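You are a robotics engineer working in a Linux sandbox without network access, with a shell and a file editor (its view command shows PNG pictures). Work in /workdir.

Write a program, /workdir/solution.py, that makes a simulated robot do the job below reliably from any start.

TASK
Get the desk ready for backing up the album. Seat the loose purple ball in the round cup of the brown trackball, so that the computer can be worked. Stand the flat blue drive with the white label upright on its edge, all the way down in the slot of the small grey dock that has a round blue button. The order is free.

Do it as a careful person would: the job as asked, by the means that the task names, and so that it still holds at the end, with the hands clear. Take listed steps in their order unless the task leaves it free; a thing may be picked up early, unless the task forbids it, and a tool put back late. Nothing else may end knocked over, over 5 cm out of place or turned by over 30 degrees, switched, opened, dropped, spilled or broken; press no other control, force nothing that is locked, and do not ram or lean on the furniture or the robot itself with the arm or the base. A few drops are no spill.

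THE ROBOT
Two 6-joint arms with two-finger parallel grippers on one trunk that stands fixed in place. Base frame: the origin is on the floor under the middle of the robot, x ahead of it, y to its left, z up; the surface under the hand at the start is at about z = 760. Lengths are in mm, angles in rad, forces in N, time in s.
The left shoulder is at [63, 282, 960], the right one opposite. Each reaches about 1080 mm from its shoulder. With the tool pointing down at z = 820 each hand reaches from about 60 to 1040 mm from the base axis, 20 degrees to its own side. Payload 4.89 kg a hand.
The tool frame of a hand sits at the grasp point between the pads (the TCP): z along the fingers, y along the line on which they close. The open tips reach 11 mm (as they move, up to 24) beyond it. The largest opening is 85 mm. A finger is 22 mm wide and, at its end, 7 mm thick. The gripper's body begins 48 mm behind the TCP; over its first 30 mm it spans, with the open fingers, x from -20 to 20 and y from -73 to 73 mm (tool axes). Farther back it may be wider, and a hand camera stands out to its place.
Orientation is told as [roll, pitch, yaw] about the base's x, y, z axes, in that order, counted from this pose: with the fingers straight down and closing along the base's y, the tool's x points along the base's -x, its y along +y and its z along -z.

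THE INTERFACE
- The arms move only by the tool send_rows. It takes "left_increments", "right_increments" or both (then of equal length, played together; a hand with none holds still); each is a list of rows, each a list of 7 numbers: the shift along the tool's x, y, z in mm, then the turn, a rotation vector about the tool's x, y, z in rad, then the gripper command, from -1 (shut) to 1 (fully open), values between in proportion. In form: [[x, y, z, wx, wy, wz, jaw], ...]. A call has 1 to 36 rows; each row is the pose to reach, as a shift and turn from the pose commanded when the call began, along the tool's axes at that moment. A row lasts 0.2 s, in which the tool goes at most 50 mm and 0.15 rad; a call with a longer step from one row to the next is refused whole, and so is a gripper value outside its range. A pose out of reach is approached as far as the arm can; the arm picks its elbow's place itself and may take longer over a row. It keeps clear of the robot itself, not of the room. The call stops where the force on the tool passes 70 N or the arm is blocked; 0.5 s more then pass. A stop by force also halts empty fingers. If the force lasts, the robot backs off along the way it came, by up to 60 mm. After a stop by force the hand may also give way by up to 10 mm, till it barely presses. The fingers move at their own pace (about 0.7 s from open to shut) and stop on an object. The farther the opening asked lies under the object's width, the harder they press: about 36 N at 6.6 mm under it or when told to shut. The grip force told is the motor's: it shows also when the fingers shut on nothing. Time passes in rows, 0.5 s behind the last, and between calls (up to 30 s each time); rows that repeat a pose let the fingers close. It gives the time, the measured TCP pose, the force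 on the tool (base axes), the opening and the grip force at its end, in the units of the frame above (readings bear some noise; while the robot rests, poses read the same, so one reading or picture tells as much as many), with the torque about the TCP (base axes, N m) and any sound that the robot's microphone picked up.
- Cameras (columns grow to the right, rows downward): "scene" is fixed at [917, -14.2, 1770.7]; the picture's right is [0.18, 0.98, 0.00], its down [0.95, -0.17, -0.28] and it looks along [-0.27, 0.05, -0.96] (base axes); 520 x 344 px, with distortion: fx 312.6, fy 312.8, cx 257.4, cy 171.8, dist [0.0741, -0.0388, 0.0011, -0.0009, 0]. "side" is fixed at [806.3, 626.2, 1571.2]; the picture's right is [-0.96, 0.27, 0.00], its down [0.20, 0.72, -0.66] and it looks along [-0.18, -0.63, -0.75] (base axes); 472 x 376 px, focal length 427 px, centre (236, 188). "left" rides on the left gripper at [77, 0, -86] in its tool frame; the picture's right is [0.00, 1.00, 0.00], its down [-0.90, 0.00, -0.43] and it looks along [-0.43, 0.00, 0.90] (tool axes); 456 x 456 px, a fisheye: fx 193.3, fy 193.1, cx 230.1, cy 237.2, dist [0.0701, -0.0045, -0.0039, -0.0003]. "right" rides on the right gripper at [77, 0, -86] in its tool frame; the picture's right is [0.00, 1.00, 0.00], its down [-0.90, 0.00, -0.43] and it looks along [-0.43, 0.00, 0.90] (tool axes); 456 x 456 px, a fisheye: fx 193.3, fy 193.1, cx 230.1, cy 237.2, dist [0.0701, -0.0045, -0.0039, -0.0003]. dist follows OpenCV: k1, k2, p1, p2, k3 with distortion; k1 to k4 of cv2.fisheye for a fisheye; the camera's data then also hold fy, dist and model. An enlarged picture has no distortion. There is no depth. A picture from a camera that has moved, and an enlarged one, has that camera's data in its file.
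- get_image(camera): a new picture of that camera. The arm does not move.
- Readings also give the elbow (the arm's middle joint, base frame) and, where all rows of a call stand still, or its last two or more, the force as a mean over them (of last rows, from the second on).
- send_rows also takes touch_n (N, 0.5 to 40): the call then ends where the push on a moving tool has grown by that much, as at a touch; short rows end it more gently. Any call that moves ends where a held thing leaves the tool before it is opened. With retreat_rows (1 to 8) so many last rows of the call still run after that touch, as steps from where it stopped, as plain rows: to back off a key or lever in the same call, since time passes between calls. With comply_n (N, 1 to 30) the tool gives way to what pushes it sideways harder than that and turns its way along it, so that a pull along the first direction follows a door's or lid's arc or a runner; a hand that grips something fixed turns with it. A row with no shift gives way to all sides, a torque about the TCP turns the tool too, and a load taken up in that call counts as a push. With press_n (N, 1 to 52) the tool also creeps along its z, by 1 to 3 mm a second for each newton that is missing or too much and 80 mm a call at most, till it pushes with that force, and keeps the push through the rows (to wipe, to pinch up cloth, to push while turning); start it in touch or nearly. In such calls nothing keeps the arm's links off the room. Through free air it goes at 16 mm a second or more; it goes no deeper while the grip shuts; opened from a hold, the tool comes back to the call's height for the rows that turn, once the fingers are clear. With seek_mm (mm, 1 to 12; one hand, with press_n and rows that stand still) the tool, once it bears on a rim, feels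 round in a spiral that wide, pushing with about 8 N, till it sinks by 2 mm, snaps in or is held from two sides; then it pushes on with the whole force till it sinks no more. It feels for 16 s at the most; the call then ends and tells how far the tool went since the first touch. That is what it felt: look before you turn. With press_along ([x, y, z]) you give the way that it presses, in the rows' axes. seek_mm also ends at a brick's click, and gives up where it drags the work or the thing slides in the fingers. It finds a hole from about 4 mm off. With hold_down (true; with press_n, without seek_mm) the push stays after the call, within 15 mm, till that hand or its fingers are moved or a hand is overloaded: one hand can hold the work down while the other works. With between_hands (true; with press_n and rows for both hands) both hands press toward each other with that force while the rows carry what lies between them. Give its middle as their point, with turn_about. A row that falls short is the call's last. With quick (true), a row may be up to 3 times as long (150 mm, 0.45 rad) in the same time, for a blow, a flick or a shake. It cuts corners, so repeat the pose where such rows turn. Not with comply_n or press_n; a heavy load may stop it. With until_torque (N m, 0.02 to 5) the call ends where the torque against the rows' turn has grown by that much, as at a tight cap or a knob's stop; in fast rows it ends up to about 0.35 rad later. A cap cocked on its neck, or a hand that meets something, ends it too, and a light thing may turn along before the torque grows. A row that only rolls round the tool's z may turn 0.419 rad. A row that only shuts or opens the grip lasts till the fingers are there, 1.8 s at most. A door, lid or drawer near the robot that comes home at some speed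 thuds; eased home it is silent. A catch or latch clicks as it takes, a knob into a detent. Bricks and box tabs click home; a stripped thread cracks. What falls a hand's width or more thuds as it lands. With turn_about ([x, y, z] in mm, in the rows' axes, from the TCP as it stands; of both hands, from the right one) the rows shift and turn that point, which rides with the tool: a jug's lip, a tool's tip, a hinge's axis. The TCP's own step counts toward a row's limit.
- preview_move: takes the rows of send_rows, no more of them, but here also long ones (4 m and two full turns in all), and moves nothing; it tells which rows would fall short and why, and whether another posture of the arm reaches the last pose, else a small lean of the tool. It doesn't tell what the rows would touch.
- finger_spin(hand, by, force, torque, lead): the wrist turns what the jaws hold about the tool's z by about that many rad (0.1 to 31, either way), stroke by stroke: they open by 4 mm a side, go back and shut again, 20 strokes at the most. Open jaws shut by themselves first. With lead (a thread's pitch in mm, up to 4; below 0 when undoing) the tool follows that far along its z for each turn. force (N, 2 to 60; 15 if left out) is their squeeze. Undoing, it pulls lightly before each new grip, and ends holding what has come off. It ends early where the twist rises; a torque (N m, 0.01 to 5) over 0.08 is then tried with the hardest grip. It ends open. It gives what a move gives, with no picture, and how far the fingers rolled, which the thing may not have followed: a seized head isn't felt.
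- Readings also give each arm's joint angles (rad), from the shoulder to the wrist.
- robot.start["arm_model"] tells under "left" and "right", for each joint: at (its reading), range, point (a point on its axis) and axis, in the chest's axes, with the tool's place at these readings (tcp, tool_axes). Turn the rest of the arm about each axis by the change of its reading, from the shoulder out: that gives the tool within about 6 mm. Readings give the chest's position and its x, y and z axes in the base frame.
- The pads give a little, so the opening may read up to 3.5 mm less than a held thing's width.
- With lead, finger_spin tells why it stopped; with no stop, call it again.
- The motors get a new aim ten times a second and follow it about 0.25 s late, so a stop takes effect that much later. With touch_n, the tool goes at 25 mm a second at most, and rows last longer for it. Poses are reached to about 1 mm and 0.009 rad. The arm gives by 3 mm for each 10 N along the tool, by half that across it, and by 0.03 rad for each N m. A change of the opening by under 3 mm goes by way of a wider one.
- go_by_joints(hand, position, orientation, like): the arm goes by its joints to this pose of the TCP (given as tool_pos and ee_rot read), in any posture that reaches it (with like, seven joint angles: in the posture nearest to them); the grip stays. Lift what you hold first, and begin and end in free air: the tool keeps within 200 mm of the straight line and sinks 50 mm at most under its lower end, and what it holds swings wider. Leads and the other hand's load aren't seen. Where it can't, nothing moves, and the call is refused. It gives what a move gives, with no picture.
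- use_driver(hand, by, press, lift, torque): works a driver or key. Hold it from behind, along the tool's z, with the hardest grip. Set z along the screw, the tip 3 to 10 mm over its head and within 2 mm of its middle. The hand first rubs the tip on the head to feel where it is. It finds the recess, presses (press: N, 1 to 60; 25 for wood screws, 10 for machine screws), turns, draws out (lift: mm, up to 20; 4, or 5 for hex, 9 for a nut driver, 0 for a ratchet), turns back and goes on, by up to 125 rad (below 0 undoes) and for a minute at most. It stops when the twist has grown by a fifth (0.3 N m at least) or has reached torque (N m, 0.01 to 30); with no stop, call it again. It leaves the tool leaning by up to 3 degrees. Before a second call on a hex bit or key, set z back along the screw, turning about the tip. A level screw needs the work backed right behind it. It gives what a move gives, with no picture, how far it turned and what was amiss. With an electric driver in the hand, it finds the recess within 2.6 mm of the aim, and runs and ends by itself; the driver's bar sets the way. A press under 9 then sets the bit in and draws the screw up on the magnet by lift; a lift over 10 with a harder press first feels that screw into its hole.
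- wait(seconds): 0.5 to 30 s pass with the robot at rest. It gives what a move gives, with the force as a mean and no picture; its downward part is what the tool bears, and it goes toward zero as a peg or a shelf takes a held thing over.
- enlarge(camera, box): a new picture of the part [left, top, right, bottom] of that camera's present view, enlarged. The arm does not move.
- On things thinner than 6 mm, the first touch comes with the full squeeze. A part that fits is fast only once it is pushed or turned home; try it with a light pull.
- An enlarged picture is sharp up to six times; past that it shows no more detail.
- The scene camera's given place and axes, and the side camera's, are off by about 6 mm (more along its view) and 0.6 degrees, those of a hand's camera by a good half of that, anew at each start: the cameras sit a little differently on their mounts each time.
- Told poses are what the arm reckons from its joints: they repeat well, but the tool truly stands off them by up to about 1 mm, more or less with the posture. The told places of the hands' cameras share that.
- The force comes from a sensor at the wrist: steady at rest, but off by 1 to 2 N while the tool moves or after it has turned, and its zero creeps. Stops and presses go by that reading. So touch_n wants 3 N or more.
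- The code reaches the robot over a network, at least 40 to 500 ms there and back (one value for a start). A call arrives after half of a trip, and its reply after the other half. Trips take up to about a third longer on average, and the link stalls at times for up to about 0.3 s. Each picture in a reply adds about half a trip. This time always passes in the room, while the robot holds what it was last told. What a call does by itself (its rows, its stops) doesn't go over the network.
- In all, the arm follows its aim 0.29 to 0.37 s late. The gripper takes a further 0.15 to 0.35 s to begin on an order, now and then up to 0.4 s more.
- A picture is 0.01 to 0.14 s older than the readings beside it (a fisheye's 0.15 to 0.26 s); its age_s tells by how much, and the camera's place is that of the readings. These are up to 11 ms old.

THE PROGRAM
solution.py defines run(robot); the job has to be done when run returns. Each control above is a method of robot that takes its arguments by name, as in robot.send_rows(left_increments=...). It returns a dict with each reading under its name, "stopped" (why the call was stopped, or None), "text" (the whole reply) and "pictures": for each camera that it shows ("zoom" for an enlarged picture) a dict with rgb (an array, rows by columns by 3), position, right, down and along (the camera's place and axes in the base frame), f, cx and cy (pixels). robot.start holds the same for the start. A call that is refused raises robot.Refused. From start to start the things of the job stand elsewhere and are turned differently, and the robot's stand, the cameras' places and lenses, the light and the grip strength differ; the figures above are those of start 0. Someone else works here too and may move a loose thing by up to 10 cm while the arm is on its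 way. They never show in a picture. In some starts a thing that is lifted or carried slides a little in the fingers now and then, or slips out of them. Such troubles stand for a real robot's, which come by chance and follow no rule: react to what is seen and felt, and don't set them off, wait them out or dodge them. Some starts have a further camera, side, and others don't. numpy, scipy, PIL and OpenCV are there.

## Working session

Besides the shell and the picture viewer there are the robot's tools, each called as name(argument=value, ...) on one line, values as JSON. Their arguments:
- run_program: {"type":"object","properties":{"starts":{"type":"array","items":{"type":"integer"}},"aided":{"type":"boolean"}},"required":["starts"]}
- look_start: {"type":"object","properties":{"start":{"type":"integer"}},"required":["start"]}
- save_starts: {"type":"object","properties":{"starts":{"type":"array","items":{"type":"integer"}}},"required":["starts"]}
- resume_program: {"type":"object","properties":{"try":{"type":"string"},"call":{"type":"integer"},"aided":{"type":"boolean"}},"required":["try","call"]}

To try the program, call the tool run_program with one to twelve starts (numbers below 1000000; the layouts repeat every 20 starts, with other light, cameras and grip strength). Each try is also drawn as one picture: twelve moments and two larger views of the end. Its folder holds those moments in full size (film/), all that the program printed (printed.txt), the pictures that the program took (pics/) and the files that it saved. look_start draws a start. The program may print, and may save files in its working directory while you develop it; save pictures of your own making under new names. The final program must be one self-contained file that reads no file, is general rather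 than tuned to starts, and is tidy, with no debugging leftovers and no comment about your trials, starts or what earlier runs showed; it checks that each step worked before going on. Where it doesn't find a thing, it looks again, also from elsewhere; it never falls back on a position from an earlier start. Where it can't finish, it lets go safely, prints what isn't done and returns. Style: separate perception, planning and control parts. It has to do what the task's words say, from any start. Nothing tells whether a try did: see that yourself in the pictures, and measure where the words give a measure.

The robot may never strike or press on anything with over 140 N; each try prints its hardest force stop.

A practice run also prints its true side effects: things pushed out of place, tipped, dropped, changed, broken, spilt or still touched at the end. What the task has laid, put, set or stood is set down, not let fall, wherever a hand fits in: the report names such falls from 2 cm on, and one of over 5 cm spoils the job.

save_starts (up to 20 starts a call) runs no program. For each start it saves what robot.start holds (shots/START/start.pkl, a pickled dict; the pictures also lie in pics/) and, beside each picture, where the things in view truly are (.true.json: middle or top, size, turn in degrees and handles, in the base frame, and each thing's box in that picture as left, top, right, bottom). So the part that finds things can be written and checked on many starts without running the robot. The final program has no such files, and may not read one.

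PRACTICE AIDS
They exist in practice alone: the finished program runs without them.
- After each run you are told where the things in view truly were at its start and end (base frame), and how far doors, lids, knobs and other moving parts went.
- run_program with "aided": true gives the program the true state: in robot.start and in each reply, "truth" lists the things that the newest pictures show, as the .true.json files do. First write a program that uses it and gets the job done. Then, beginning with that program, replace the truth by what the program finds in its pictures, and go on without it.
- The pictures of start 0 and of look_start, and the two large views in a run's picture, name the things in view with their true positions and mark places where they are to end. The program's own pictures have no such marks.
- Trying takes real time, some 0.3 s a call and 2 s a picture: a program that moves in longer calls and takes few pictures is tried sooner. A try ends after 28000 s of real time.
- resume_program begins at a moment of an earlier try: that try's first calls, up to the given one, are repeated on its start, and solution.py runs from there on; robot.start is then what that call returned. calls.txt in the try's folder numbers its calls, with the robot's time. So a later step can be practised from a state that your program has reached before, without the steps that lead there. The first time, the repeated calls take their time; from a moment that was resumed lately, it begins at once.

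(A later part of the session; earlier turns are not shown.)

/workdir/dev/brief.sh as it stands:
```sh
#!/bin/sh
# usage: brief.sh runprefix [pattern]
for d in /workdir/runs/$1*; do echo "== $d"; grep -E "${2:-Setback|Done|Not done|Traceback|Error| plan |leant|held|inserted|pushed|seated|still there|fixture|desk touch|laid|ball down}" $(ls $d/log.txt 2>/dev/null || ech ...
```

```bash
cd /workdir && cat src/c_plan.py
```

```text
# ======================================================================================
# Planning
# ======================================================================================

Posture = namedtuple("Posture", "angles wrist slack links")

# Balls (x, y, z, radius) in the tool's frame that hold the fingers, and the rest of the hand.
FINGER_BALLS = np.array([(0, side * y, z, r) for side in (-1, 1)
                         for y, z, r in ((46, 2, 11), (50, -25, 14), (55, -55, 19))], float)
HAND_BALLS = np.array([(0, 0, -70, 30), (0, 0, -105, 42), (0, 0, -150, 44), (0, 0, -200, 45),
                       (77, 0, -90, 24), (-50, 0, -84, 30)], float)
DRIVE_BALLS = np.array([(x, y, 0, 9) for x in (-44, 0, 44) for y in (-29, 0, 29)], float)
NO_LOAD = np.zeros((0, 4))

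# How far each arm may swing out from straight ahead: a wall runs along the robot's right.
OUTWARD_SWING = {"left": 0.7, "right": 0.06}
ROOMY = 12.0


def tip_length(opening):
    """How far the fingertips reach beyond the TCP: they swing forward as they shut."""
    return np.sqrt(57 ** 2 - (opening / 2 - 5.1) ** 2) - 32.0


def tip_drop(lean, opening):
    """How far the fingers' lowest corner lies under the TCP, with the tool leaning round its y."""
    return tip_length(opening) * np.cos(lean) + HALF_FINGER * abs(np.sin(lean))


def moved_balls(pose, balls):
    return np.c_[pose(balls[:, :3]), balls[:, 3]]


class Arm:
    """Closed-form kinematics of one arm, in the elbow-up posture that it starts in."""

    def __init__(self, start, side):
        model = start["arm_model"][side]
        chest = Pose(start["chest position"], np.transpose(start["chest axes"]))
        point, axis = chest(model["point"]), np.array(model["axis"]) @ chest.R.T
        wrist = point[5] + axis[5] * ((point[6] - point[5]) @ axis[5])
        self.side, self.base = side, point[0]
        self.length = sum(np.linalg.norm(np.cross(point[b] - point[a], axis[1]))
                          for a, b in ((1, 3), (3, 4)))
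        self.wrist_link = np.linalg.norm(wrist - point[5])
        self.hand_link = np.linalg.norm(chest(model["tcp"]) - wrist)
        self.offset = (wrist - self.base) @ axis[1]
        self.forearm_offset = (point[4] - point[5]) @ axis[1]
        self.spin_limit = np.abs(model["range"][6]).min()

    def heading(self, point):
        """The way that the arm must point to have its wrist over this point."""
        away = max(level_distance(point, self.base), abs(self.offset))
        return bearing(point - self.base) - np.arcsin(self.offset / away)

    @staticmethod
    def axes(angles):
        """The tool's axes for the arm's heading and the wrist's pitch, roll and spin."""
        return turned(UP * angles[0]) @ Rotation.from_euler("YXZ", angles[1:]).as_matrix() @ TOOL_DOWN

    def posture(self, tool):
        wrist = tool.p - self.hand_link * tool.R[:, 2]
        heading = self.heading(wrist)
        plane = turned(UP * heading)
        m = plane.T @ tool.R @ TOOL_DOWN
        pitch, roll = np.arctan2(m[0, 2], m[2, 2]), -np.arcsin(np.clip(m[1, 2], -1, 1))
        knee = wrist - self.wrist_link * (plane @ [np.cos(pitch), 0, -np.sin(pitch)])
        stretch = np.linalg.norm(np.cross(knee - self.base, plane[:, 1]))
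        links = np.array([[*wrist, 60], [*knee, 56], [*(knee + self.forearm_offset * plane[:, 1]), 64]])
        angles = np.array([heading, pitch, roll, np.arctan2(m[1, 0], m[1, 1])])
        return Posture(angles, wrist, self.length - stretch, links)

    def can_hold(self, tool, spare=1.0):
        """Whether a pose is in reach, with the wrist above whatever may stand on the desk."""
        (heading, _, _, spin), _, slack, links = self.posture(tool)
        hand = moved_balls(tool, HAND_BALLS)
        return (slack > 4 + 10 * spare and abs(spin) < self.spin_limit - 0.02 - 0.06 * spare
                and -np.sign(self.offset) * heading < OUTWARD_SWING[self.side] - 0.02 * spare
                and (links[:, 2] - links[:, 3]).min() > DESK_Z + CLUTTER_HEIGHT + 6 + 4 * spare
                and (hand[:, 2] - hand[:, 3]).min() > DESK_Z + 2 + 2 * spare)

    def can_follow(self, path):
        """Whether all of a path is in reach, without the wrist having to unwind on the way."""
        return (all(self.can_hold(path(t), 0.3) for t in np.linspace(0, 1, 17))
                and np.abs(np.diff([self.posture(pose).angles[3]
                                    for pose in samples(path, 16)])).max() < 1.5)

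    def line(self, start, goal):
        """A path, as a function of 0..1, on which the wrist goes straight and never unwinds."""
        a, b = self.posture(start), self.posture(goal)
        if start.gap_to(goal)[1] < 0.3:
            step = start.step_to(goal)
            return lambda t: start.nudged(step * t)

        def at(t):
            axes = self.axes(a.angles + (b.angles - a.angles) * t)
            place = a.wrist + (b.wrist - a.wrist) * t + self.hand_link * axes[:, 2]
            return Pose((*place[:2], start.p[2] + (goal.p[2] - start.p[2]) * t), axes)
        return at


def samples(path, count=12):
    return [path(t) for t in np.linspace(0, 1, count + 1)]


class DeskMap:
    """Where the desk is bare. What has only been seen counts as being CLUTTER_HEIGHT tall."""

    MIDDLE, HALF, CELL = Pose((780, 80, DESK_Z + 15)), 480, 3

    def __init__(self, view=None):
        self.x, self.y = plane_grid(self.HALF, self.CELL) + self.MIDDLE.p[:2, None, None]
        self.seen = (find_clutter(view, self.MIDDLE, self.HALF, self.CELL) if view
                     else np.ones(self.x.shape, bool))
        # One layer for what was seen, then one for each known thing: distances, and a height.
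        self.rooms, self.heights = self.filled_outlines()[None], np.array([[CLUTTER_HEIGHT]])

    def cells_under(self, pose, shape):
        local = pose.inverse()(np.stack([self.x, self.y, 0 * self.x + pose.p[2]], -1))
        return shape.covers(local[..., 0], local[..., 1])

    def distances(self, marks):
        cells = cv2.distanceTransform((~marks).astype(np.uint8), cv2.DIST_L2, 5)
        return self.CELL * np.minimum(cells, len(cells))

    def filled_outlines(self):
        """Each cell's distance from the clutter, with narrow gaps and small holes closed."""
        wide = self.distances(self.seen) > 36
        _, areas, stats, _ = cv2.connectedComponentsWithStats(wide.astype(np.uint8))
        wide &= stats[areas, cv2.CC_STAT_AREA] * self.CELL ** 2 > 100 ** 2
        return self.distances(self.distances(wide) > 36)

    def add(self, pose, shape, height):
        self.rooms = np.r_[self.rooms, self.distances(self.cells_under(pose, shape))[None]]
        self.heights = np.r_[self.heights, [[height]]]

    def erase(self, pose, shape):
        self.seen &= ~self.cells_under(pose, shape)
        self.rooms[0] = self.filled_outlines()

    def rooms_at(self, points):
        cells = (np.asarray(points)[:, :2] - [self.x[0, 0], self.y[0, 0]]) / self.CELL
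        rows, columns = np.clip(np.round(cells).astype(int), 0, len(self.x) - 1).T
        return self.rooms[:, rows, columns]

    def bare_round(self, *points):
        """How far the desk is bare round all of these points."""
        return float(self.rooms_at(points).min())

    def clearance(self, tool, load=NO_LOAD):
        """The least distance of the hand and its load from the clutter, up to ROOMY."""
        balls = moved_balls(tool, np.r_[FINGER_BALLS, HAND_BALLS, load])
        room, above = self.rooms_at(balls), balls[:, 2] - DESK_Z - self.heights
        distance = np.where(room > 0, np.hypot(room, np.maximum(above, 0)), above)
        return min(float((distance - balls[:, 3]).min()), ROOMY)


def plan_route(arm, desk, start, goal, load=NO_LOAD):
    """The lowest way up, across and down that clears the clutter; None if none is in reach."""
    wanted = min(desk.clearance(start, load), desk.clearance(goal, load)) - 2
    best, best_room = None, -np.inf
    for height in (None, 50, 100, 130, 160, 200):
        stops = [start, goal]
        if height is not None:
            stops[1:1] = [end.shifted(UP * (DESK_Z + height - end.p[2])) for end in (start, goal)
                          if end.p[2] < DESK_Z + height - 2]
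        legs = [arm.line(a, b) for a, b in zip(stops, stops[1:])]
        poses = [pose for leg in legs for pose in samples(leg)[1:]]
        lowest = min((moved_balls(pose, load)[:, 2].min(initial=np.inf) for pose in poses))
        if lowest < DESK_Z + 8 or not all(arm.can_hold(pose, 0) for pose in poses):
            continue
        room = min(desk.clearance(pose, load) for pose in poses)
        if room >= wanted:
            return legs
        if room > best_room:
            best, best_room = legs, room
    return best


def plan_view(arm, point, spin=0.0, distance=100.0):
    """A pose from which the hand's camera sees the point past the fingers, or None."""
    for lean, aside in product(np.arange(0.15, 1.0, 0.1), (45, 20)):
        axes = arm.axes([arm.heading(point), -lean, 0, spin])
        tool = Pose(point - axes @ [aside, 0, distance], axes)
        tool.p[2] = max(tool.p[2], DESK_Z + CLUTTER_HEIGHT + 45)
        if arm.can_hold(tool, 1.5):
            return tool
    return None


def plan_rise(arm, tool, height):
    """The pose at that height over the tool, drawn toward the shoulder as far as reach needs."""
    inward = unit((arm.base - tool.p) * (1, 1, 0))
    above = [tool.shifted(UP * (height - tool.p[2]) + inward * back) for back in range(0, 200, 10)]
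    return next((pose for pose in above if arm.posture(pose).slack > 8), above[0])


def plan_rest(arm):
    """A pose near the trunk, where the hand is clear of the desk and of the cameras' view."""
    return Pose((400, 320 if arm.side == "left" else -280, DESK_Z + 300), TOOL_DOWN)


# The ball is held by the fingertips, since the cup's rim comes nearly up to its middle.
BALL_IN_HAND = np.array([0, 0, tip_length(2 * BALL_RADIUS) - 9])
BALL_HOVER, DRIVE_HOVER = 75.0, 65.0


def plan_ball_hold(arm, desk, ball):
    """The tool's pose round a ball at this place that leans least and has most room, or None."""
    options = []
    for lean, spin in product((0, 0.2, 0.4, 0.6), (0, 0.5, -0.5, 1.0, -1.0, 1.57, -1.57)):
        axes = arm.axes([arm.heading(ball), -lean, 0, spin])
        tool = Pose(ball - axes @ BALL_IN_HAND, axes)
        if arm.can_hold(tool) and arm.can_hold(tool.shifted(UP * BALL_HOVER)):
            options.append((desk.clearance(tool) - 60 * lean - 3 * abs(spin), tool))
    return max(options, key=lambda option: option[0])[1] if options else None


# How far from its middle a leaning tool pinches the drive, so that the dock can take the rest.
PINCH_AT = 20.0


class Pinch(namedtuple("Pinch", "side lean camera")):
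    """A hold across the lying drive's width. The tool leans along the drive, pointing to its
    +x end if lean > 0, and its camera is on that end's side if camera is +1."""

    def tool(self, drive):
        z = np.sin(self.lean) * X - np.cos(self.lean) * UP
        x = self.camera * (np.cos(self.lean) * X + np.sin(self.lean) * UP)
        corner = z * tip_length(DRIVE_WIDTH) - x * HALF_FINGER * self.camera * np.sign(self.lean)
        along = -PINCH_AT * np.sign(self.lean) * (abs(self.lean) > 0.3) - corner[0]
        height = tip_drop(self.lean, DRIVE_WIDTH) + 1 - DRIVE.rest
        return drive @ Pose((along, 0, height), np.c_[x, np.cross(z, x), z])

    def grip(self):
        """The drive's pose in the tool's frame."""
        return self.tool(Pose()).inverse()


class Press(namedtuple("Press", "side heading lean")):
    """The fingertips set on top of the drive, with the tool leaning away from the shoulder."""

    OPENING = 24.0

    def tool(self, drive):
        axes = Arm.axes([self.heading, -self.lean, 0, 0])
        corner = axes @ [HALF_FINGER * np.sign(self.lean), 0, tip_length(self.OPENING)]
        return Pose(drive(UP * DRIVE.face) + turned(UP * self.heading) @ (-24 * X) - corner, axes)


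# What to do with the drive next: its kind ("dock", "flip", "transfer" or "drag"), the Pinch or
# Press, the room round the hand, the tool's path, and where the drive will lie afterward.
Move = namedtuple("Move", "kind hold room path target", defaults=(None, None))
NO_MOVE = Move(None, None, -np.inf)


def room_for(arm, desk, hold, drive, spare=1.0):
    """The room round a hand that has this hold on the drive; -inf if that is out of reach."""
    tool = hold.tool(drive)
    in_reach = arm.can_hold(tool, spare) and arm.can_hold(tool.shifted(UP * DRIVE_HOVER), spare)
    return desk.clearance(tool) if in_reach else -np.inf


def upright_in(dock, height):
    """The drive's pose, plug down and label to the dock's front, that far above its seat."""
    return dock @ Pose((0, 0, DRIVE_LENGTH / 2 - SLOT_DEPTH + height), np.c_[-UP, Y, X])


def lowest_corner(drive):
    """How far the drive's lowest corner is above the desk."""
    half = np.array([DRIVE_LENGTH, DRIVE_WIDTH, DRIVE_THICKNESS]) / 2
    return drive.p[2] - np.abs(drive.R[2]) @ half - DESK_Z


def can_dock(arm, dock, grip):
    """Whether a drive with this pose in the tool's frame can be put all the way in."""
    tools = [upright_in(dock, height) @ grip.inverse() for height in (0, SLOT_DEPTH + 25)]
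    hand = moved_balls(tools[0], np.r_[FINGER_BALLS, HAND_BALLS])
    return (all(arm.can_hold(tool, 0) for tool in tools)
            and (hand[:, 2] - hand[:, 3]).min() > DESK_Z + CLUTTER_HEIGHT - 4)


def plan_dock_view(seat):
    """A pose in front of a drive that stands in the dock, with its label in the camera's view."""
    z = -unit(seat.R[:, 2] + UP)
    x = unit(seat.R[:, 2] - UP)
    return Pose(seat.p + UP * 20 - 90 * z, np.c_[x, np.cross(z, x), z])


def carry(grip, drive, place, by, tilt, lead, lifts):
    """The tool's path that takes the drive to a place while turning it by `by` and tipping its
    +x end down by `tilt`. The greater `lead`, the sooner it tips and the later it turns. Its
    lowest corner passes through the heights `lifts`."""
    def at(t):
        pose = Pose.level(*(drive.p + (place - drive.p) * t), drive.yaw + by * t ** lead)
        pose = pose.nudged([0, 0, 0, 0, tilt * (1 - (1 - t) ** lead), 0])
        lift = np.interp(t, np.linspace(0, 1, len(lifts)), lifts)
        return pose.shifted(UP * (lift - lowest_corner(pose))) @ grip.inverse()
    return at


def plan_carry(arm, desk, grip, drive, target, tilt=0.0):
    """Such a path, only as high as the clutter on the way needs; None if none is in reach."""
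    load = moved_balls(grip, DRIVE_BALLS)
    wanted = np.clip(desk.clearance(drive @ grip.inverse(), load) - 2, -6, 3)
    apart = np.abs(np.subtract.outer(np.arange(17), np.arange(17)))
    for by, lead in product(both_ways(target.yaw - drive.yaw), (1.6, 1, 2.6) if tilt else (1,)):
        way = partial(carry, grip, drive, target.p, by, tilt, lead)
        if arm.can_follow(way([20, 20])):
            needs = np.array([
                next((lift for lift in (20, 40) if desk.clearance(pose.shifted(UP * lift), load)
                      >= wanted), CLUTTER_HEIGHT + 16) for pose in samples(way([0, 0]), 16)])
            path = way((needs - 15 * np.maximum(apart - 1, 0)).max(1))
            if arm.can_follow(path):
                return path
    return None


def both_ways(turn):
    return sorted(turn % (2 * np.pi) - np.array([0, 2 * np.pi]), key=abs)


def plan_docking(arm, desk, dock, drive, spare=1.0, spurned=()):
    """The best hold from which a quarter turn stands the drive in the slot, with the path to
    over the slot, where the drive still leans back a little."""
    best = NO_MOVE
    for lean in np.radians((45, 41, 49)):
        pinch = Pinch(arm.side, lean, 1)
        room = room_for(arm, desk, pinch, drive, spare)
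        if room > best.room + 2 and pinch not in spurned and can_dock(arm, dock, pinch.grip()):
            path = plan_carry(arm, desk, pinch.grip(), drive, dock, np.pi / 2 - 0.3)
            best = Move("dock", pinch, room, path) if path else best
    return best


def toppling(tool, grip):
    """The tool's path that lays a drive, held just past upright on the desk, on its other face:
    the pads go on an arc round its lower edge, and it swings round between them."""
    drive = tool @ grip
    edge, pads = drive([[DRIVE_LENGTH / 2, 0, DRIVE.face], [-PINCH_AT, 0, 2]])

    def at(t):
        onward, back = turned(drive.R[:, 1] * 1.2 * t), turned(drive.R[:, 1] * -0.7 * t)
        return Pose(edge + onward @ (pads - edge) + back @ (tool.p - pads), back @ tool.R)
    return at


def plan_flip(arm, desk, move, drive):
    """Makes a docking move into one that turns the drive over on the barest part of the desk."""
    grip, places = move.hold.grip(), []
    for x, y, turn in product(range(660, 900, 30), range(-150, 210, 30), (0, 0.5, -0.5)):
        heading = arm.heading(np.array([x, y, 0])) + turn
        landing = Pose.level(x, y, DESK_Z + DRIVE.rest, heading + np.pi)
        bare = desk.bare_round(*landing([[-60, 0, 0], [25, 0, 0]]))
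        places.append((10 * abs(turn) + x / 20 - min(bare, 100), landing))
    for _, landing in sorted(places, key=lambda place: place[0])[:60]:
        path = plan_carry(arm, desk, grip, drive, landing @ Pose(-45 * X), move.hold.lean + 0.92)
        if path:
            down = toppling(path(1).shifted(-UP * lowest_corner(path(1) @ grip)), grip)
            if arm.can_follow(down) and min(map(desk.clearance, samples(down))) > 0:
                return move._replace(kind="flip", path=path, target=landing)
    return NO_MOVE


def plan_spots(arm, desk, dock):
    """(cost, pose) of bare places and headings at which the drive can be taken for docking."""
    spots = []
    for x, y in product(range(600, 930, 30), range(-180, 240, 30)):
        bare = desk.bare_round((x, y))
        for turn in np.radians((-90, -70, -50, 50, 70, 90)) if bare > 75 else ():
            spot = Pose.level(x, y, DESK_Z + DRIVE.rest, arm.heading(np.array([x, y, 0])) + turn)
            room = plan_docking(arm, desk, dock, spot, spare=3).room
            if room > 0:
                cost = level_distance(spot.p, dock.p) / 50 + max(x - 810, 0) / 10 - min(bare, 120) / 5
                spots.append((cost - 2 * room, spot))
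    return spots


def plan_transfer(arms, desk, drive, spots, spurned=()):
    """The best way to lay the drive on one of the spots, or at least nearer to them."""
    pinches = [Pinch(side, lean, camera) for side in arms for camera in (1, -1)
               for lean in np.radians((0, 15, -15, 25, -25, 35, -35, 44, -44))
               if lean * camera > -0.65]
    rooms = {pinch: room_for(arms[pinch.side], desk, pinch, drive) for pinch in pinches
             if pinch not in spurned}
    enough = min(max(rooms.values()) - 5, 3)
    costs = {pinch: 8 * abs(pinch.lean) + 20 * max(-pinch.lean * pinch.camera, 0) - 2 * room
             for pinch, room in rooms.items() if room > enough}
    spins = {pinch: arms[pinch.side].posture(pinch.tool(drive)).angles[3] for pinch in costs}
    nearer = [(cost + spot.p[0] / 10, Pose.level(*spot.p, drive.yaw + turn))
              for cost, spot in spots if spot.p[0] < drive.p[0] - 60 for turn in (0, 0.5, -0.5)]
    for targets in (spots, nearer):
        options = [(costs[pinch] + cost + 5 * abs(by) + level_distance(drive.p, target.p) / 40,
                    pinch, target) for pinch in costs for cost, target in targets
                   for by in both_ways(target.yaw - drive.yaw) if abs(spins[pinch] + by) < 3.3]
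        for _, pinch, target in sorted(options, key=lambda option: option[0])[:3000]:
            arm = arms[pinch.side]
            path = (room_for(arm, desk, pinch, target) > 5
                    and plan_carry(arm, desk, pinch.grip(), drive, target))
            if path:
                return Move("transfer", pinch, rooms[pinch], path, target)
    return NO_MOVE


def plan_drag(arms, desk, drive, spurned=()):
    """Draws a drive that no pinch can take over the desk, to where it is nearer and has room."""
    def room_round(pose):
        return desk.bare_round(*pose(DRIVE_BALLS[:, :3]))
    shifts = [turned(UP * way) @ X * length
              for way in np.arange(16) * np.pi / 8 for length in (50, 80, 110, 140)]
    shifts = [shift for shift in shifts if room_round(drive.shifted(shift)) > 12 and all(
        room_round(drive.shifted(shift * t)) >= min(room_round(drive), 12) for t in (.25, .5, .75))]
    shifts.sort(key=lambda shift: max(drive.p[0] + shift[0], 860) + np.linalg.norm(shift) / 10
                - min(room_round(drive.shifted(shift)), 60))
    for shift, lean, arm in product(shifts, (0, 0.2, 0.4, 0.55, 0.68, 0.76), arms.values()):
        press = Press(arm.side, arm.heading(drive.p), lean)
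        room = min(room_for(arm, desk, press, drive.shifted(shift * t), 0.2)
                   for t in (0, 0.5, 1))
        if room > -12 and press not in spurned:
            return Move("drag", press, room, None, Pose.level(*(drive.p + shift), drive.yaw))
    return NO_MOVE


def plan_next_move(arms, desk, dock, face, drive, spurned):
    """Docks the drive, or turns it label up; where it lies badly for that, moves it first."""
    arm = arms["right"]
    move = plan_docking(arm, desk, dock, drive, spurned=spurned)
    if move.kind and face is DRIVE_BACK:
        move = plan_flip(arm, desk, move, drive)
    if move.room < 8:
        transfer = plan_transfer(arms, desk, drive, plan_spots(arm, desk, dock), spurned)
        move = move if move.room > max(transfer.room - 2, 0) else transfer
    if move.room < -3:
        drag = plan_drag(arms, desk, drive, spurned)
        move = drag if drag.kind else move
    return move
```

```bash
cd /workdir && cat src/d_control.py src/e_job.py
```

```text
# ======================================================================================
# Control
# ======================================================================================

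class Setback(Exception):
    """A step didn't go as planned."""


# What a hand holds: its width, the balls that bound it, and the tool's pose when it was taken.
Hold = namedtuple("Hold", "width load taken_at")


class Hand:
    """Moves one arm and its gripper, and takes pictures with the camera on it."""

    ROW_SHIFT, ROW_TURN, MOST_ROWS = 42.0, 0.125, 34

    def __init__(self, robot, side):
        self.robot, self.side, self.arm = robot, side, Arm(robot.start, side)
        self.read(robot.start)
        self.lens = robot.start["pictures"][side]
        self.mount = self.pose.inverse() @ camera_pose(self.lens)
        self.mount_error = np.zeros(6)
        self.opening = WIDEST
        self.hold = None

    def read(self, reply):
        axes = Rotation.from_euler("xyz", reply[f"{self.side}_ee_rot"]).as_matrix() @ TOOL_DOWN
        self.pose = Pose(reply[f"{self.side}_tool_pos"], axes)
        self.gap = reply[f"{self.side}_finger_gap"]

    def play(self, poses, **options):
        """Goes through the poses in one call; tells why it stopped early, if it did."""
        jaw = 2 * self.opening / WIDEST - 1
        rows = [[*self.pose.step_to(pose).tolist(), jaw] for pose in poses]
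        reply = self.robot.send_rows(**{f"{self.side}_increments": rows}, **options)
        self.read(reply)
        note("play", self, reply, poses, options)
        return reply["stopped"]

    def follow(self, legs, **options):
        """Goes along each path in turn, easing in and out."""
        for leg in legs:
            fine = samples(leg, 24)
            shift, turn = 24 * np.max([a.gap_to(b) for a, b in zip(fine, fine[1:])], 0)
            rows = 1.5 * max(shift / self.ROW_SHIFT, turn / self.ROW_TURN) + 2
            calls = int(np.ceil(rows / self.MOST_ROWS))
            t = np.r_[np.linspace(0, 1, int(np.ceil(rows / calls)) + 1)[1:], 1]
            for call in range(calls):
                poses = [leg((call + eased) / calls) for eased in t * t * (3 - 2 * t)]
                stopped = self.play(poses, **options)
                self.check_hold()
                shift, turn = self.pose.gap_to(poses[-1])
                if stopped or shift > 12 or turn > 0.06:
                    raise Setback(f"the {self.side} hand didn't get there ({stopped})")

    def move(self, goal):
        self.follow([self.arm.line(self.pose, goal)])

    def carry(self, path):
        """Takes what it holds to the start of the path and along it, stopping at a bump."""
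        self.follow([self.arm.line(self.pose, path(0)), path], touch_n=10)

    def move_exactly(self, goal):
        for _ in range(3):
            shift, turn = self.pose.gap_to(goal)
            if shift < 0.7 and turn < 0.008:
                return
            self.move(goal)

    def lower(self, depth, force=4.0):
        """Goes down by that much at most, till it meets that force; tells whether it did."""
        steps = np.linspace(0, depth, min(int(depth / 4) + 2, self.MOST_ROWS))[1:]
        stopped = self.play([self.pose.shifted(-UP * step) for step in steps], touch_n=force)
        self.check_hold()
        return bool(stopped)

    def drag(self, shift, force):
        """Goes along the desk by that much, pressing down with that force."""
        steps = np.linspace(0, 1, min(int(np.linalg.norm(shift) / 6), self.MOST_ROWS - 3))
        poses = [self.pose.shifted(shift * step) for step in np.r_[0, 0, steps, 1]]
        self.play(poses, press_n=force, press_along=(-UP @ self.pose.R).tolist())

    def set_fingers(self, opening):
        self.opening = opening
        self.play([self.pose])

    def grasp(self, width, load):
        self.set_fingers(0.0)
        if not width - 4.5 < self.gap < width + 2.5:
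            gap = self.gap
            self.set_fingers(WIDEST)
            raise Setback(f"the fingers shut to {gap:.0f} mm instead of {width:.0f} mm")
        self.hold = Hold(width, load, self.pose)

    def release(self, opening=WIDEST):
        self.hold = None
        self.set_fingers(opening)

    def check_hold(self):
        if self.hold and self.gap < self.hold.width - 6:
            self.hold = None
            raise Setback(f"what the {self.side} hand held has slipped out")

    def look(self, point=None, radius=None):
        """The hand camera's whole view, or an enlarged one of what lies round a point."""
        if point is not None:
            local = (self.pose @ self.mount).inverse()(point)
            middle = to_pixels(self.lens, local)
            half = min(self.lens["f"] * radius / np.linalg.norm(local), 150)
            if np.isfinite(middle).all():
                middle = np.clip(middle, half, np.array(self.lens["rgb"].shape[1::-1]) - half - 1)
                box = [int(side) for side in np.r_[middle - half, middle + half]]
                reply = self.robot.enlarge(camera=self.side, box=box)
                note("picture", reply)
                return View(reply["pictures"]["zoom"], self.mount_error)
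        return View(self.robot.get_image(camera=self.side)["pictures"][self.side], self.mount_error)


# ======================================================================================
# The job
# ======================================================================================

# The area that a loose thing's edges mark on the desk's map.
MARKED_BY = {"drive": CASE.grown(28), "ball": Disc(0, 0, 55)}


class Workplace:
    """Both hands, and what they have found out about the desk."""

    def __init__(self, robot):
        self.robot = robot
        self.hands = {side: Hand(robot, side) for side in ("left", "right")}
        self.desk = DeskMap()
        self.fixtures = {}
        self.scene_errors = []
        self.blocked = []

    def go(self, hand, goal):
        """Takes one hand to a pose, once the other is out of its way."""
        for other in self.hands.values():
            if other is not hand:
                self.rest(other)
        load = hand.hold.load if hand.hold else NO_LOAD
        legs = goal and plan_route(hand.arm, self.desk, hand.pose, goal, load)
        if not legs:
            raise Setback(f"the {hand.side} hand has no way to get there")
        hand.follow(legs)

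    def rest(self, hand):
        goal = plan_rest(hand.arm)
        if hand.pose.gap_to(goal)[0] > 15:
            if hand.pose.p[2] < DESK_Z + 170:
                hand.move(plan_rise(hand.arm, hand.pose, DESK_Z + 180))
            hand.move(goal)

    def fixed_view(self, camera):
        for hand in self.hands.values():
            self.rest(hand)
        picture = self.robot.get_image(camera=camera)["pictures"][camera]
        shift = np.mean(self.scene_errors, 0) if camera == "scene" and self.scene_errors else 0 * UP
        return View(picture, np.r_[shift @ camera_pose(picture).R, 0, 0, 0])

    def overviews(self):
        """Views of the desk: from the fixed cameras first, then from the hands held high."""
        view = self.fixed_view("scene")
        self.desk = DeskMap(view)
        if "dock" in self.fixtures:
            self.desk.erase(self.fixtures["dock"], DOCK_TOP.grown(22))
            self.desk.add(self.fixtures["dock"], DOCK_TOP.grown(3), DOCK_HEIGHT + 2)
        if "cup" in self.fixtures:
            self.desk.add(self.fixtures["cup"], Disc(0, 0, 55), CLUTTER_HEIGHT)
        for pose in self.blocked:
            self.desk.add(pose, CASE, CLUTTER_HEIGHT)
        yield "scene", view
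        if "side" in self.robot.start["pictures"]:
            yield "side", self.fixed_view("side")
        for x, y in ((850, 230), (580, 300), (850, -130), (600, -60)):
            hand = self.hands["left" if y > 0 else "right"]
            self.go(hand, plan_view(hand.arm, np.array([x, y, DESK_Z]), distance=220))
            yield hand.side, hand.look()

    def find(self, faces, side):
        """Searches the desk for a thing with these faces, and makes sure of it from close by.
        Gives the face that is up, and its pose."""
        plane = Pose((*DeskMap.MIDDLE.p[:2], DESK_Z + faces[0].rest))
        name = faces[0].name
        for camera, view in self.overviews():
            found = [(score, face, guess) for face in faces
                     for score, guess in detect(view, face, plane, DeskMap.HALF, 3, count=4)
                     if score > 0.45 and guess.p[0] > 430]
            for score, face, guess in sorted(found, key=lambda item: -item[0])[:4]:
                note("candidate", name, face.body, camera, score, guess)
                face, pose = self.inspect(self.hand_for(guess.p, side), faces, guess)
                if pose is None:
                    continue
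                if name in MARKED_BY:
                    self.desk.erase(guess, MARKED_BY[name])
                    self.desk.erase(pose, MARKED_BY[name])
                elif camera == "scene":
                    seen_off = (pose.p - guess.p) * (1, 1, 0)
                    self.scene_errors.append(view.camera.p - view.told.p + seen_off)
                return face, pose
        raise Setback(f"the {name} is nowhere to be seen")

    def hand_for(self, point, side):
        """The hand of that side, unless the point lies well over on the other."""
        return self.hands[side if abs(point[1]) < 170 else "left" if point[1] > 0 else "right"]

    def inspect(self, hand, faces, guess):
        """(face, pose) of a thing at or near a guess, seen from close by; or (None, None)."""
        for spin in (0.0, 0.8):
            tool = plan_view(hand.arm, guess.p, spin, 40 + 1.3 * faces[0].radius)
            if tool is None:
                break
            self.go(hand, tool)
            view = hand.look(guess.p, faces[0].radius + 45)
            for face in faces:
                pose = locate(view, face, guess, 45)
                if pose is not None:
                    return face, pose
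            view, around = hand.look(), Pose(guess.p)
            score, guess = max((detect(view, face, around, 170, 2.5)[0] for face in faces),
                               key=lambda item: item[0])
            note("wide", faces[0].name, score, guess)
            if score < 0.6 or guess.p[0] < 430 or hand is not self.hand_for(guess.p, hand.side):
                break
        return None, None

    def measure_fixture(self, model, side):
        """Finds the cup or the dock; views of it from three sides also calibrate the camera."""
        hand, (_, guess) = self.hands[side], self.find([model], side)
        views, seen_at = [], []
        for spin in (0.0, 1.8, -1.8):
            middle = guess([15 if model is DOCK else 0, 0, 0])
            tool = plan_view(hand.arm, middle, spin)
            if tool is not None:
                self.go(hand, tool)
                view = hand.look(middle, 90)
                pose = locate(view, model, guess, 25, 0.15, (5, 5, 5, 0, 0, 0.05))
                if pose is not None:
                    views.append(view)
                    seen_at.append(pose)
        if len(views) < 2:
            raise Setback(f"the {model.name} can't be made out well enough")
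        play = (5, 5, 0.4, 0, 0, 0.05 if model.period else 0)
        guess = Pose((*np.mean([pose.p for pose in seen_at], 0)[:2], DESK_Z + model.rest), seen_at[0].R)
        fit = fit_edges(views, model, guess, play, hand.mount_error, seen_at)
        note("fixture", model.name, fit.support, fit.pose, fit.mount_error)
        if fit.support < 0.5:
            raise Setback(f"the views of the {model.name} disagree")
        hand.mount_error = fit.mount_error
        self.fixtures[model.name] = fit.pose

    def fixture(self, model):
        if model.name not in self.fixtures:
            self.measure_fixture(model, "left" if model is CUP else "right")
        return self.fixtures[model.name]

    def look_again(self, hand, model, pose):
        """Where a loose thing is now, looking first from where the hand is."""
        found = locate(hand.look(pose.p, model.radius + 35), model, pose, 30, 0.4)
        found = found or self.inspect(hand, [model], Pose.level(*pose.p, pose.yaw))[1]
        if found is None:
            raise Setback(f"the {model.name} is no longer there")
        return found


class BallTask:
    """Seats the ball in the cup."""

    name = "the ball is not seated in the trackball's cup"

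    def __init__(self, place):
        self.place, self.hand = place, place.hands["left"]

    @property
    def seat(self):
        return self.place.fixture(CUP).p + UP * (CUP_FLOOR + BALL_RADIUS - CUP_RIM)

    def is_done(self):
        if "cup" not in self.place.fixtures:
            return False
        self.place.go(self.hand, plan_view(self.hand.arm, self.seat))
        return ball_is_seated(self.hand.look(self.seat, 70), self.seat)

    def attempt(self):
        self.place.fixture(CUP)
        self.pick(self.place.find([BALL], "left")[1])
        self.put()

    def pick(self, ball):
        place, hand = self.place, self.hand
        for _ in range(6):
            tool = plan_ball_hold(hand.arm, place.desk, ball.p)
            place.go(hand, tool and tool.shifted(UP * BALL_HOVER))
            ball, before = place.look_again(hand, BALL, ball), ball
            if level_distance(ball.p, before.p) < 4:
                break
        else:
            raise Setback("the ball doesn't lie still")
        tool = tool.shifted(ball.p - before.p)
        hand.move_exactly(tool.shifted(UP * 48))
        if hand.lower(48):
            raise Setback("something is in the fingers' way to the ball")
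        hand.grasp(2 * BALL_RADIUS, np.array([[*BALL_IN_HAND, BALL_RADIUS]]))

    def put(self):
        place, hand = self.place, self.hand
        tool = plan_ball_hold(hand.arm, place.desk, self.seat)
        clear = CUP_RIM - CUP_FLOOR + 14
        hand.move(hand.pose.shifted(UP * 20))
        place.go(hand, tool and tool.shifted(UP * clear))
        view = hand.look(hand.pose(BALL_IN_HAND) - UP * 15, 75)
        if not still_there(view, CUP, place.fixture(CUP), 0.3):
            del place.fixtures["cup"]
            raise Setback("the cup is no longer there")
        held = locate_held_ball(view, hand.pose, BALL_IN_HAND)
        tool = Pose(self.seat - tool.R @ held, tool.R)
        hand.move_exactly(tool.shifted(UP * clear))
        hand.lower(clear + 3)
        note("ball down", hand.pose(held) - self.seat)
        if hand.pose(held)[2] > self.seat[2] + 15:
            raise Setback("the ball doesn't go down into the cup")
        hand.release(2 * BALL_RADIUS + 14)
        hand.move(hand.pose.shifted(UP * 60))
        hand.release()


class DriveTask:
    """Stands the drive in the dock, first laying it down elsewhere if its hold needs that."""

    name = "the drive is not standing in the dock's slot"

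    def __init__(self, place):
        self.place, self.hand = place, place.hands["right"]
        self.spurned = []

    def is_done(self):
        if "dock" not in self.place.fixtures:
            return False
        seat = upright_in(self.place.fixture(DOCK), 0)
        self.place.go(self.hand, plan_dock_view(seat))
        return drive_is_seated(self.hand.look(seat.p, 85), seat)

    def attempt(self):
        place = self.place
        dock = place.fixture(DOCK)
        face, drive = place.find([DRIVE, DRIVE_BACK], "right")
        arms = {side: hand.arm for side, hand in place.hands.items()}
        for _ in range(10):
            spurned = [hold for hold, where in self.spurned if where.gap_to(drive)[0] < 6]
            move = plan_next_move(arms, place.desk, dock, face, drive, spurned)
            note("plan", drive, move)
            if move.kind is None:
                raise Setback("the drive lies where no hand can take it")
            hand = place.hands[move.hold.side]
            place.go(hand, move.hold.tool(drive).shifted(UP * DRIVE_HOVER))
            drive, before = place.look_again(hand, face, drive), drive
            shift, turn = drive.gap_to(before)
            if shift > 6 or turn > 0.06:
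                continue
            if move.kind == "dock":
                return self.insert(hand, move, drive)
            {"transfer": self.transfer, "flip": self.flip, "drag": self.drag}[move.kind](hand, move, drive)
            hand.move(hand.pose.shifted(UP * DRIVE_HOVER))
            face, drive = place.inspect(hand, [DRIVE, DRIVE_BACK], move.target)
            if drive is None:
                raise Setback("the drive isn't where it was laid")
        raise Setback("the drive couldn't be brought into a hold fit for docking")

    def reach_down(self, hand, hold, drive, touch_at):
        """Lowers the hand till it touches, as it should that far under the hold's pose.
        Gives how much earlier it did."""
        tool = hold.tool(drive)
        hand.move_exactly(tool.shifted(UP * 40))
        early = hand.pose.p[2] - tool.p[2] + touch_at if hand.lower(40 + touch_at + 3) else 0.0
        note("desk touch", early)
        if early > 4.5:
            self.spurned.append((hold, drive))
            raise Setback("something is in the fingers' way to the drive")
        return early

    def pick(self, hand, pinch, drive):
        """Pinches the drive with the fingertips just off the desk; gives its pose in the hand."""
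        advance = tip_drop(pinch.lean, DRIVE_WIDTH) - tip_drop(pinch.lean, WIDEST)
        early = self.reach_down(hand, pinch, drive, advance + 1)
        hand.move_exactly(pinch.tool(drive).shifted(UP * np.clip(early, -1.5, 2)))
        grip = hand.pose.inverse() @ drive
        hand.grasp(DRIVE_WIDTH, moved_balls(grip, DRIVE_BALLS))
        return grip

    def take_along(self, hand, move, drive):
        """Picks the drive up, carries it along the move's path and lowers it onto the desk."""
        grip = self.pick(hand, move.hold, drive)
        hand.carry(move.path)
        hand.lower(lowest_corner(hand.pose @ grip) + 12, force=6)
        note("laid", lowest_corner(hand.pose @ grip))
        if lowest_corner(hand.pose @ grip) > 9:
            self.place.blocked.append(move.target)
            raise Setback("something lies where the drive was to be laid")
        return grip

    def transfer(self, hand, move, drive):
        self.take_along(hand, move, drive)
        hand.release()

    def flip(self, hand, move, drive):
        grip = self.take_along(hand, move, drive)
        hand.play(samples(toppling(hand.pose.shifted(-UP * 1.5), grip), 30), touch_n=30)
        hand.lower(25, force=8)
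        hand.release()

    def drag(self, hand, move, drive):
        hand.set_fingers(Press.OPENING)
        self.reach_down(hand, move.hold, drive, 0)
        hand.drag(move.target.p - drive.p, force=6)
        hand.move(hand.pose.shifted(UP * 15))
        hand.release()

    def insert(self, hand, move, drive):
        dock = self.place.fixture(DOCK)
        meant = self.pick(hand, move.hold, drive)
        grip = locate_held_drive(hand.look(drive.p, 95), hand.pose, meant)
        if grip is None or grip.gap_to(meant)[0] > 8:
            raise Setback("the drive doesn't lie in the fingers as it should")
        hand.carry(move.path)
        for offset in ((0, 0), (0, 0), (2, 0), (-2, 0), (0, 2), (0, -2)):
            aim = dock.nudged([*offset, 0, 0, 0, 0])
            grip = self.line_up(aim, grip)
            hand.lower(SLOT_DEPTH + 12 + 4)
            height = (hand.pose @ grip).p[2] - upright_in(dock, 0).p[2]
            note("inserted", height)
            if height < SLOT_DEPTH - 8:
                hand.lower(max(height, 0) + 6, force=10)
                height = (hand.pose @ grip).p[2] - upright_in(dock, 0).p[2]
                note("pushed", height)
            if height < 3:
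                hand.move(hand.pose.shifted(UP * 2))
                hand.release()
                hand.move(hand.pose.nudged([0, 0, -70, 0, 0, 0]))
                return
            hand.move(hand.pose.shifted(UP * (SLOT_DEPTH + 15 - height)))
        raise Setback("the drive doesn't go into the slot")

    def line_up(self, dock, grip):
        """Holds the drive upright just over the slot; gives its pose in the hand as last seen."""
        hand = self.hand
        for again in range(4):
            view = hand.look((hand.pose @ grip).p - UP * 20, 105)
            grip, before = locate_held_drive(view, hand.pose, grip), grip
            if grip is None or not can_dock(hand.arm, dock, grip):
                raise Setback("the drive has shifted too far in the fingers")
            if not still_there(view, DOCK, self.place.fixture(DOCK), 0.3):
                del self.place.fixtures["dock"]
                raise Setback("the dock is no longer there")
            hand.move_exactly(upright_in(dock, SLOT_DEPTH + 12) @ grip.inverse())
            shift, turn = grip.gap_to(before)
            if shift < 1.5 and turn < 0.03:
                break
        return grip


def recover(place):
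    """After a setback: sets down what a hand still holds where it took it, and lifts the hands."""
    for hand in place.hands.values():
        if hand.hold:
            hand.set_fingers(0.0)
            with suppress(Setback):
                hand.check_hold()
                if hand.pose.gap_to(hand.hold.taken_at)[0] > 5:
                    hand.move(hand.pose.shifted(UP * 20))
                    place.go(hand, hand.hold.taken_at.shifted(UP * 25))
                    hand.lower(30)
        hand.release()
        if hand.pose.p[2] < DESK_Z + 100:
            hand.move(plan_rise(hand.arm, hand.pose, DESK_Z + 110))


def try_step(place, step):
    """What the step gives; None after a setback, from which the hands have then recovered."""
    try:
        return step()
    except (Setback, place.robot.Refused) as setback:
        print(f"Setback: {setback}.")
    with suppress(Setback, place.robot.Refused):
        recover(place)
    return None


def carry_out(place, task, attempts):
    """Works at a task till it is seen to be done, or has failed that often."""
    for _ in range(attempts):
        if try_step(place, task.is_done):
            return True
        try_step(place, task.attempt)
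    return bool(try_step(place, task.is_done))


def run(robot):
    place = Workplace(robot)
    tasks = [BallTask(place), DriveTask(place)]
    done = [carry_out(place, task, 16) for task in tasks]
    done[0] = carry_out(place, tasks[0], 3)
    for hand in place.hands.values():
        try_step(place, partial(place.rest, hand))
    undone = [task.name for task, is_done in zip(tasks, done) if not is_done]
    print("Not done: " + "; ".join(undone) if undone else "Done: the ball and the drive are seated.")
```

```bash
cd /workdir && dev/brief.sh 011 'Setback|Done|Not done|Traceback|Error| plan |inserted|pushed|seated' | cut -c1-200
```

```text
== /workdir/runs/011_start10
86 ball seated 0.73 1.00 [-0.04 -0.24  3.03]
149 plan <[985.8  66.1 764.8] yaw 175.7> transfer(P(left -25 c1) room 12 to <[690.  210.  764.8] yaw 126.3>)
207 plan <[690.7 210.5 764.8] yaw 126.4> dock(P(right 45 c1) room 12 to None)
Setback: the fingers shut to 0 mm instead of 70 mm.
251 drive seated 0.21 0.41 [  8.63 -22.15   0.03  -0.03  -0.03  -0.02]
270 plan <[764.4 166.4 764.8] yaw 126.9> transfer(P(left 0 c1) room 12 to <[690.  210.  764.8] yaw 126.3>)
320 plan <[690.3 211.2 764.8] yaw 126.1> dock(P(right 45 c1) room 12 to None)
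Setback: what the right hand held has slipped out.
365 drive seated 0.21 0.40 [ 21.59 -22.63   0.4   -0.02  -0.03  -0.07]
382 plan <[707.2 185.9 764.8] yaw 132.6> dock(P(right 41 c1) room 11 to None)
439 inserted 0.52
440 pushed 0.43
449 drive seated 0.87 0.95 [-1.87 -0.74 -2.15  0.    0.09  0.  ]
463 ball seated 0.74 1.00 [-0.14 -0.23  2.72]
Done: the ball and the drive are seated.
== /workdir/runs/011_start11
87 ball seated 0.74 0.98 [0.16 0.04 2.88]
145 plan <[852.9 -51.4 764.8] yaw -31.0> dock(P(right 41 c1) room 10 to None)
190 inserted 33.78
198 inserted 0.09
199 pushed -0.01
206 drive seated 0.87 0.88 [ 0.23  0.89  0.42 -0.01 -0.08 -0.  ]
219 ball seated 0.74 1.00 [ 0.11 -0.29  3.09]
Done: the ball and the drive are seated.
== /workdir/runs/011_start12
71 ball seated 0.76 1.00 [0.65 0.39 1.9 ]
125 plan <[934.2  -8.6 764.8] yaw 139.5> transfer(P(left -25 c-1) room 12 to <[840.  -30.  764.8] yaw 107.7>)
Setback: what the left hand held has slipped out.
178 drive seated 0.26 0.49 [ 22.79 -22.69   1.19   0.02   0.02  -0.09]
194 plan <[927.9  -9.2 764.8] yaw 137.5> transfer(P(left -25 c-1) room 12 to <[840.  -30.  764.8] yaw 107.7>)
243 plan <[841.2 -30.  764.8] yaw 107.5> dock(P(right 45 c1) room 12 to None)
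Setback: what the right hand held has slipped out.
283 drive seated 0.26 0.42 [ 22.98 -22.36   0.91   0.02   0.04  -0.09]
298 plan <[848.5 -67.9 764.8] yaw 112.2> transfer(P(right 0 c1) room 12 to <[840.  -30.  764.8] yaw 107.7>)
334 plan <[840.1 -30.  764.8] yaw 107.6> dock(P(right 45 c1) room 12 to None)
374 inserted 0.16
376 pushed 0.14
382 drive seated 0.86 0.87 [ 0.74  0.15  0.7  -0.01 -0.1  -0.01]
394 ball seated 0.75 1.00 [0.7  0.46 2.22]
Done: the ball and the drive are seated.
== /workdir/runs/011_start13
81 ball seated 0.75 1.00 [-0.67  0.23  2.65]
140 plan <[ 983.3 -109.   764.8] yaw 69.1> transfer(P(right 25 c1) room 3 to <[840.    0.  764.8] yaw 69.6>)
186 plan <[839.3   1.1 764.8] yaw 69.6> dock(P(right 45 c1) room 12 to None)
234 inserted -0.42
235 pushed -0.42
243 drive seated 0.88 0.85 [ 0.47 -0.04 -0.48  0.    0.    0.  ]
255 ball seated 0.76 1.00 [-0.5   0.17  2.62]
Done: the ball and the drive are seated.
== /workdir/runs/011_start14
76 ball seated 0.73 1.00 [-0.18  0.32  3.4 ]
131 plan <[943.6  10.9 764.8] yaw -102.2> transfer(P(right -35 c-1) room 12 to <[750.  -30.  764.8] yaw -70.3>)
Setback: something is in the fingers' way to the drive.
158 drive seated 0.29 0.47 [  6.07 -21.85   0.06  -0.03   0.04  -0.06]
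173 plan <[871.5  54.8 764.8] yaw -101.4> transfer(P(left 0 c1) room 12 to <[780.    0.  764.8] yaw -49.0>)
223 plan <[779.5  -0.3 764.8] yaw -49.3> dock(P(right 45 c1) room 12 to None)
274 inserted -0.03
275 pushed -0.05
282 drive seated 0.89 0.71 [ 0.36 -0.02  0.1   0.   -0.    0.  ]
292 ball seated 0.73 1.00 [0.02 0.26 3.38]
Done: the ball and the drive are seated.
== /workdir/runs/011_start15
85 ball seated 0.76 1.00 [-0.14  0.13  2.74]
146 plan <[752.   18.9 764.8] yaw 76.9> transfer(P(left 0 c1) room 12 to <[780.    0.  764.8] yaw 71.0>)
196 plan <[780.6   0.9 764.8] yaw 71.0> dock(P(right 45 c1) room 12 to None)
Setback: what the right hand held has slipped out.
246 drive seated 0.26 0.47 [  9.   -21.77   0.    -0.     0.    -0.04]
263 plan <[781.5 -13.1 764.8] yaw 69.7> transfer(P(left 0 c1) room 12 to <[780.    0.  764.8] yaw 71.0>)
310 plan <[780.8   0.9 764.8] yaw 70.8> dock(P(right 45 c1) room 12 to None)
Setback: what the right hand held has slipped out.
359 drive seated 0.26 0.48 [  9.54 -22.73  -0.09   0.01  -0.03  -0.07]
376 plan <[795.6 -89.9 764.8] yaw 90.3> transfer(P(left 0 c1) room 12 to <[810.   30.  764.8] yaw 92.2>)
427 plan <[811.2  30.3 764.8] yaw 91.8> dock(P(right 45 c1) room 12 to None)
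478 inserted 0.31
480 pushed 0.31
488 drive seated 0.84 0.96 [-1.55 -0.43 -2.5  -0.    0.09 -0.  ]
501 ball seated 0.76 1.00 [-0.06  0.29  2.51]
Done: the ball and the drive are seated.
```

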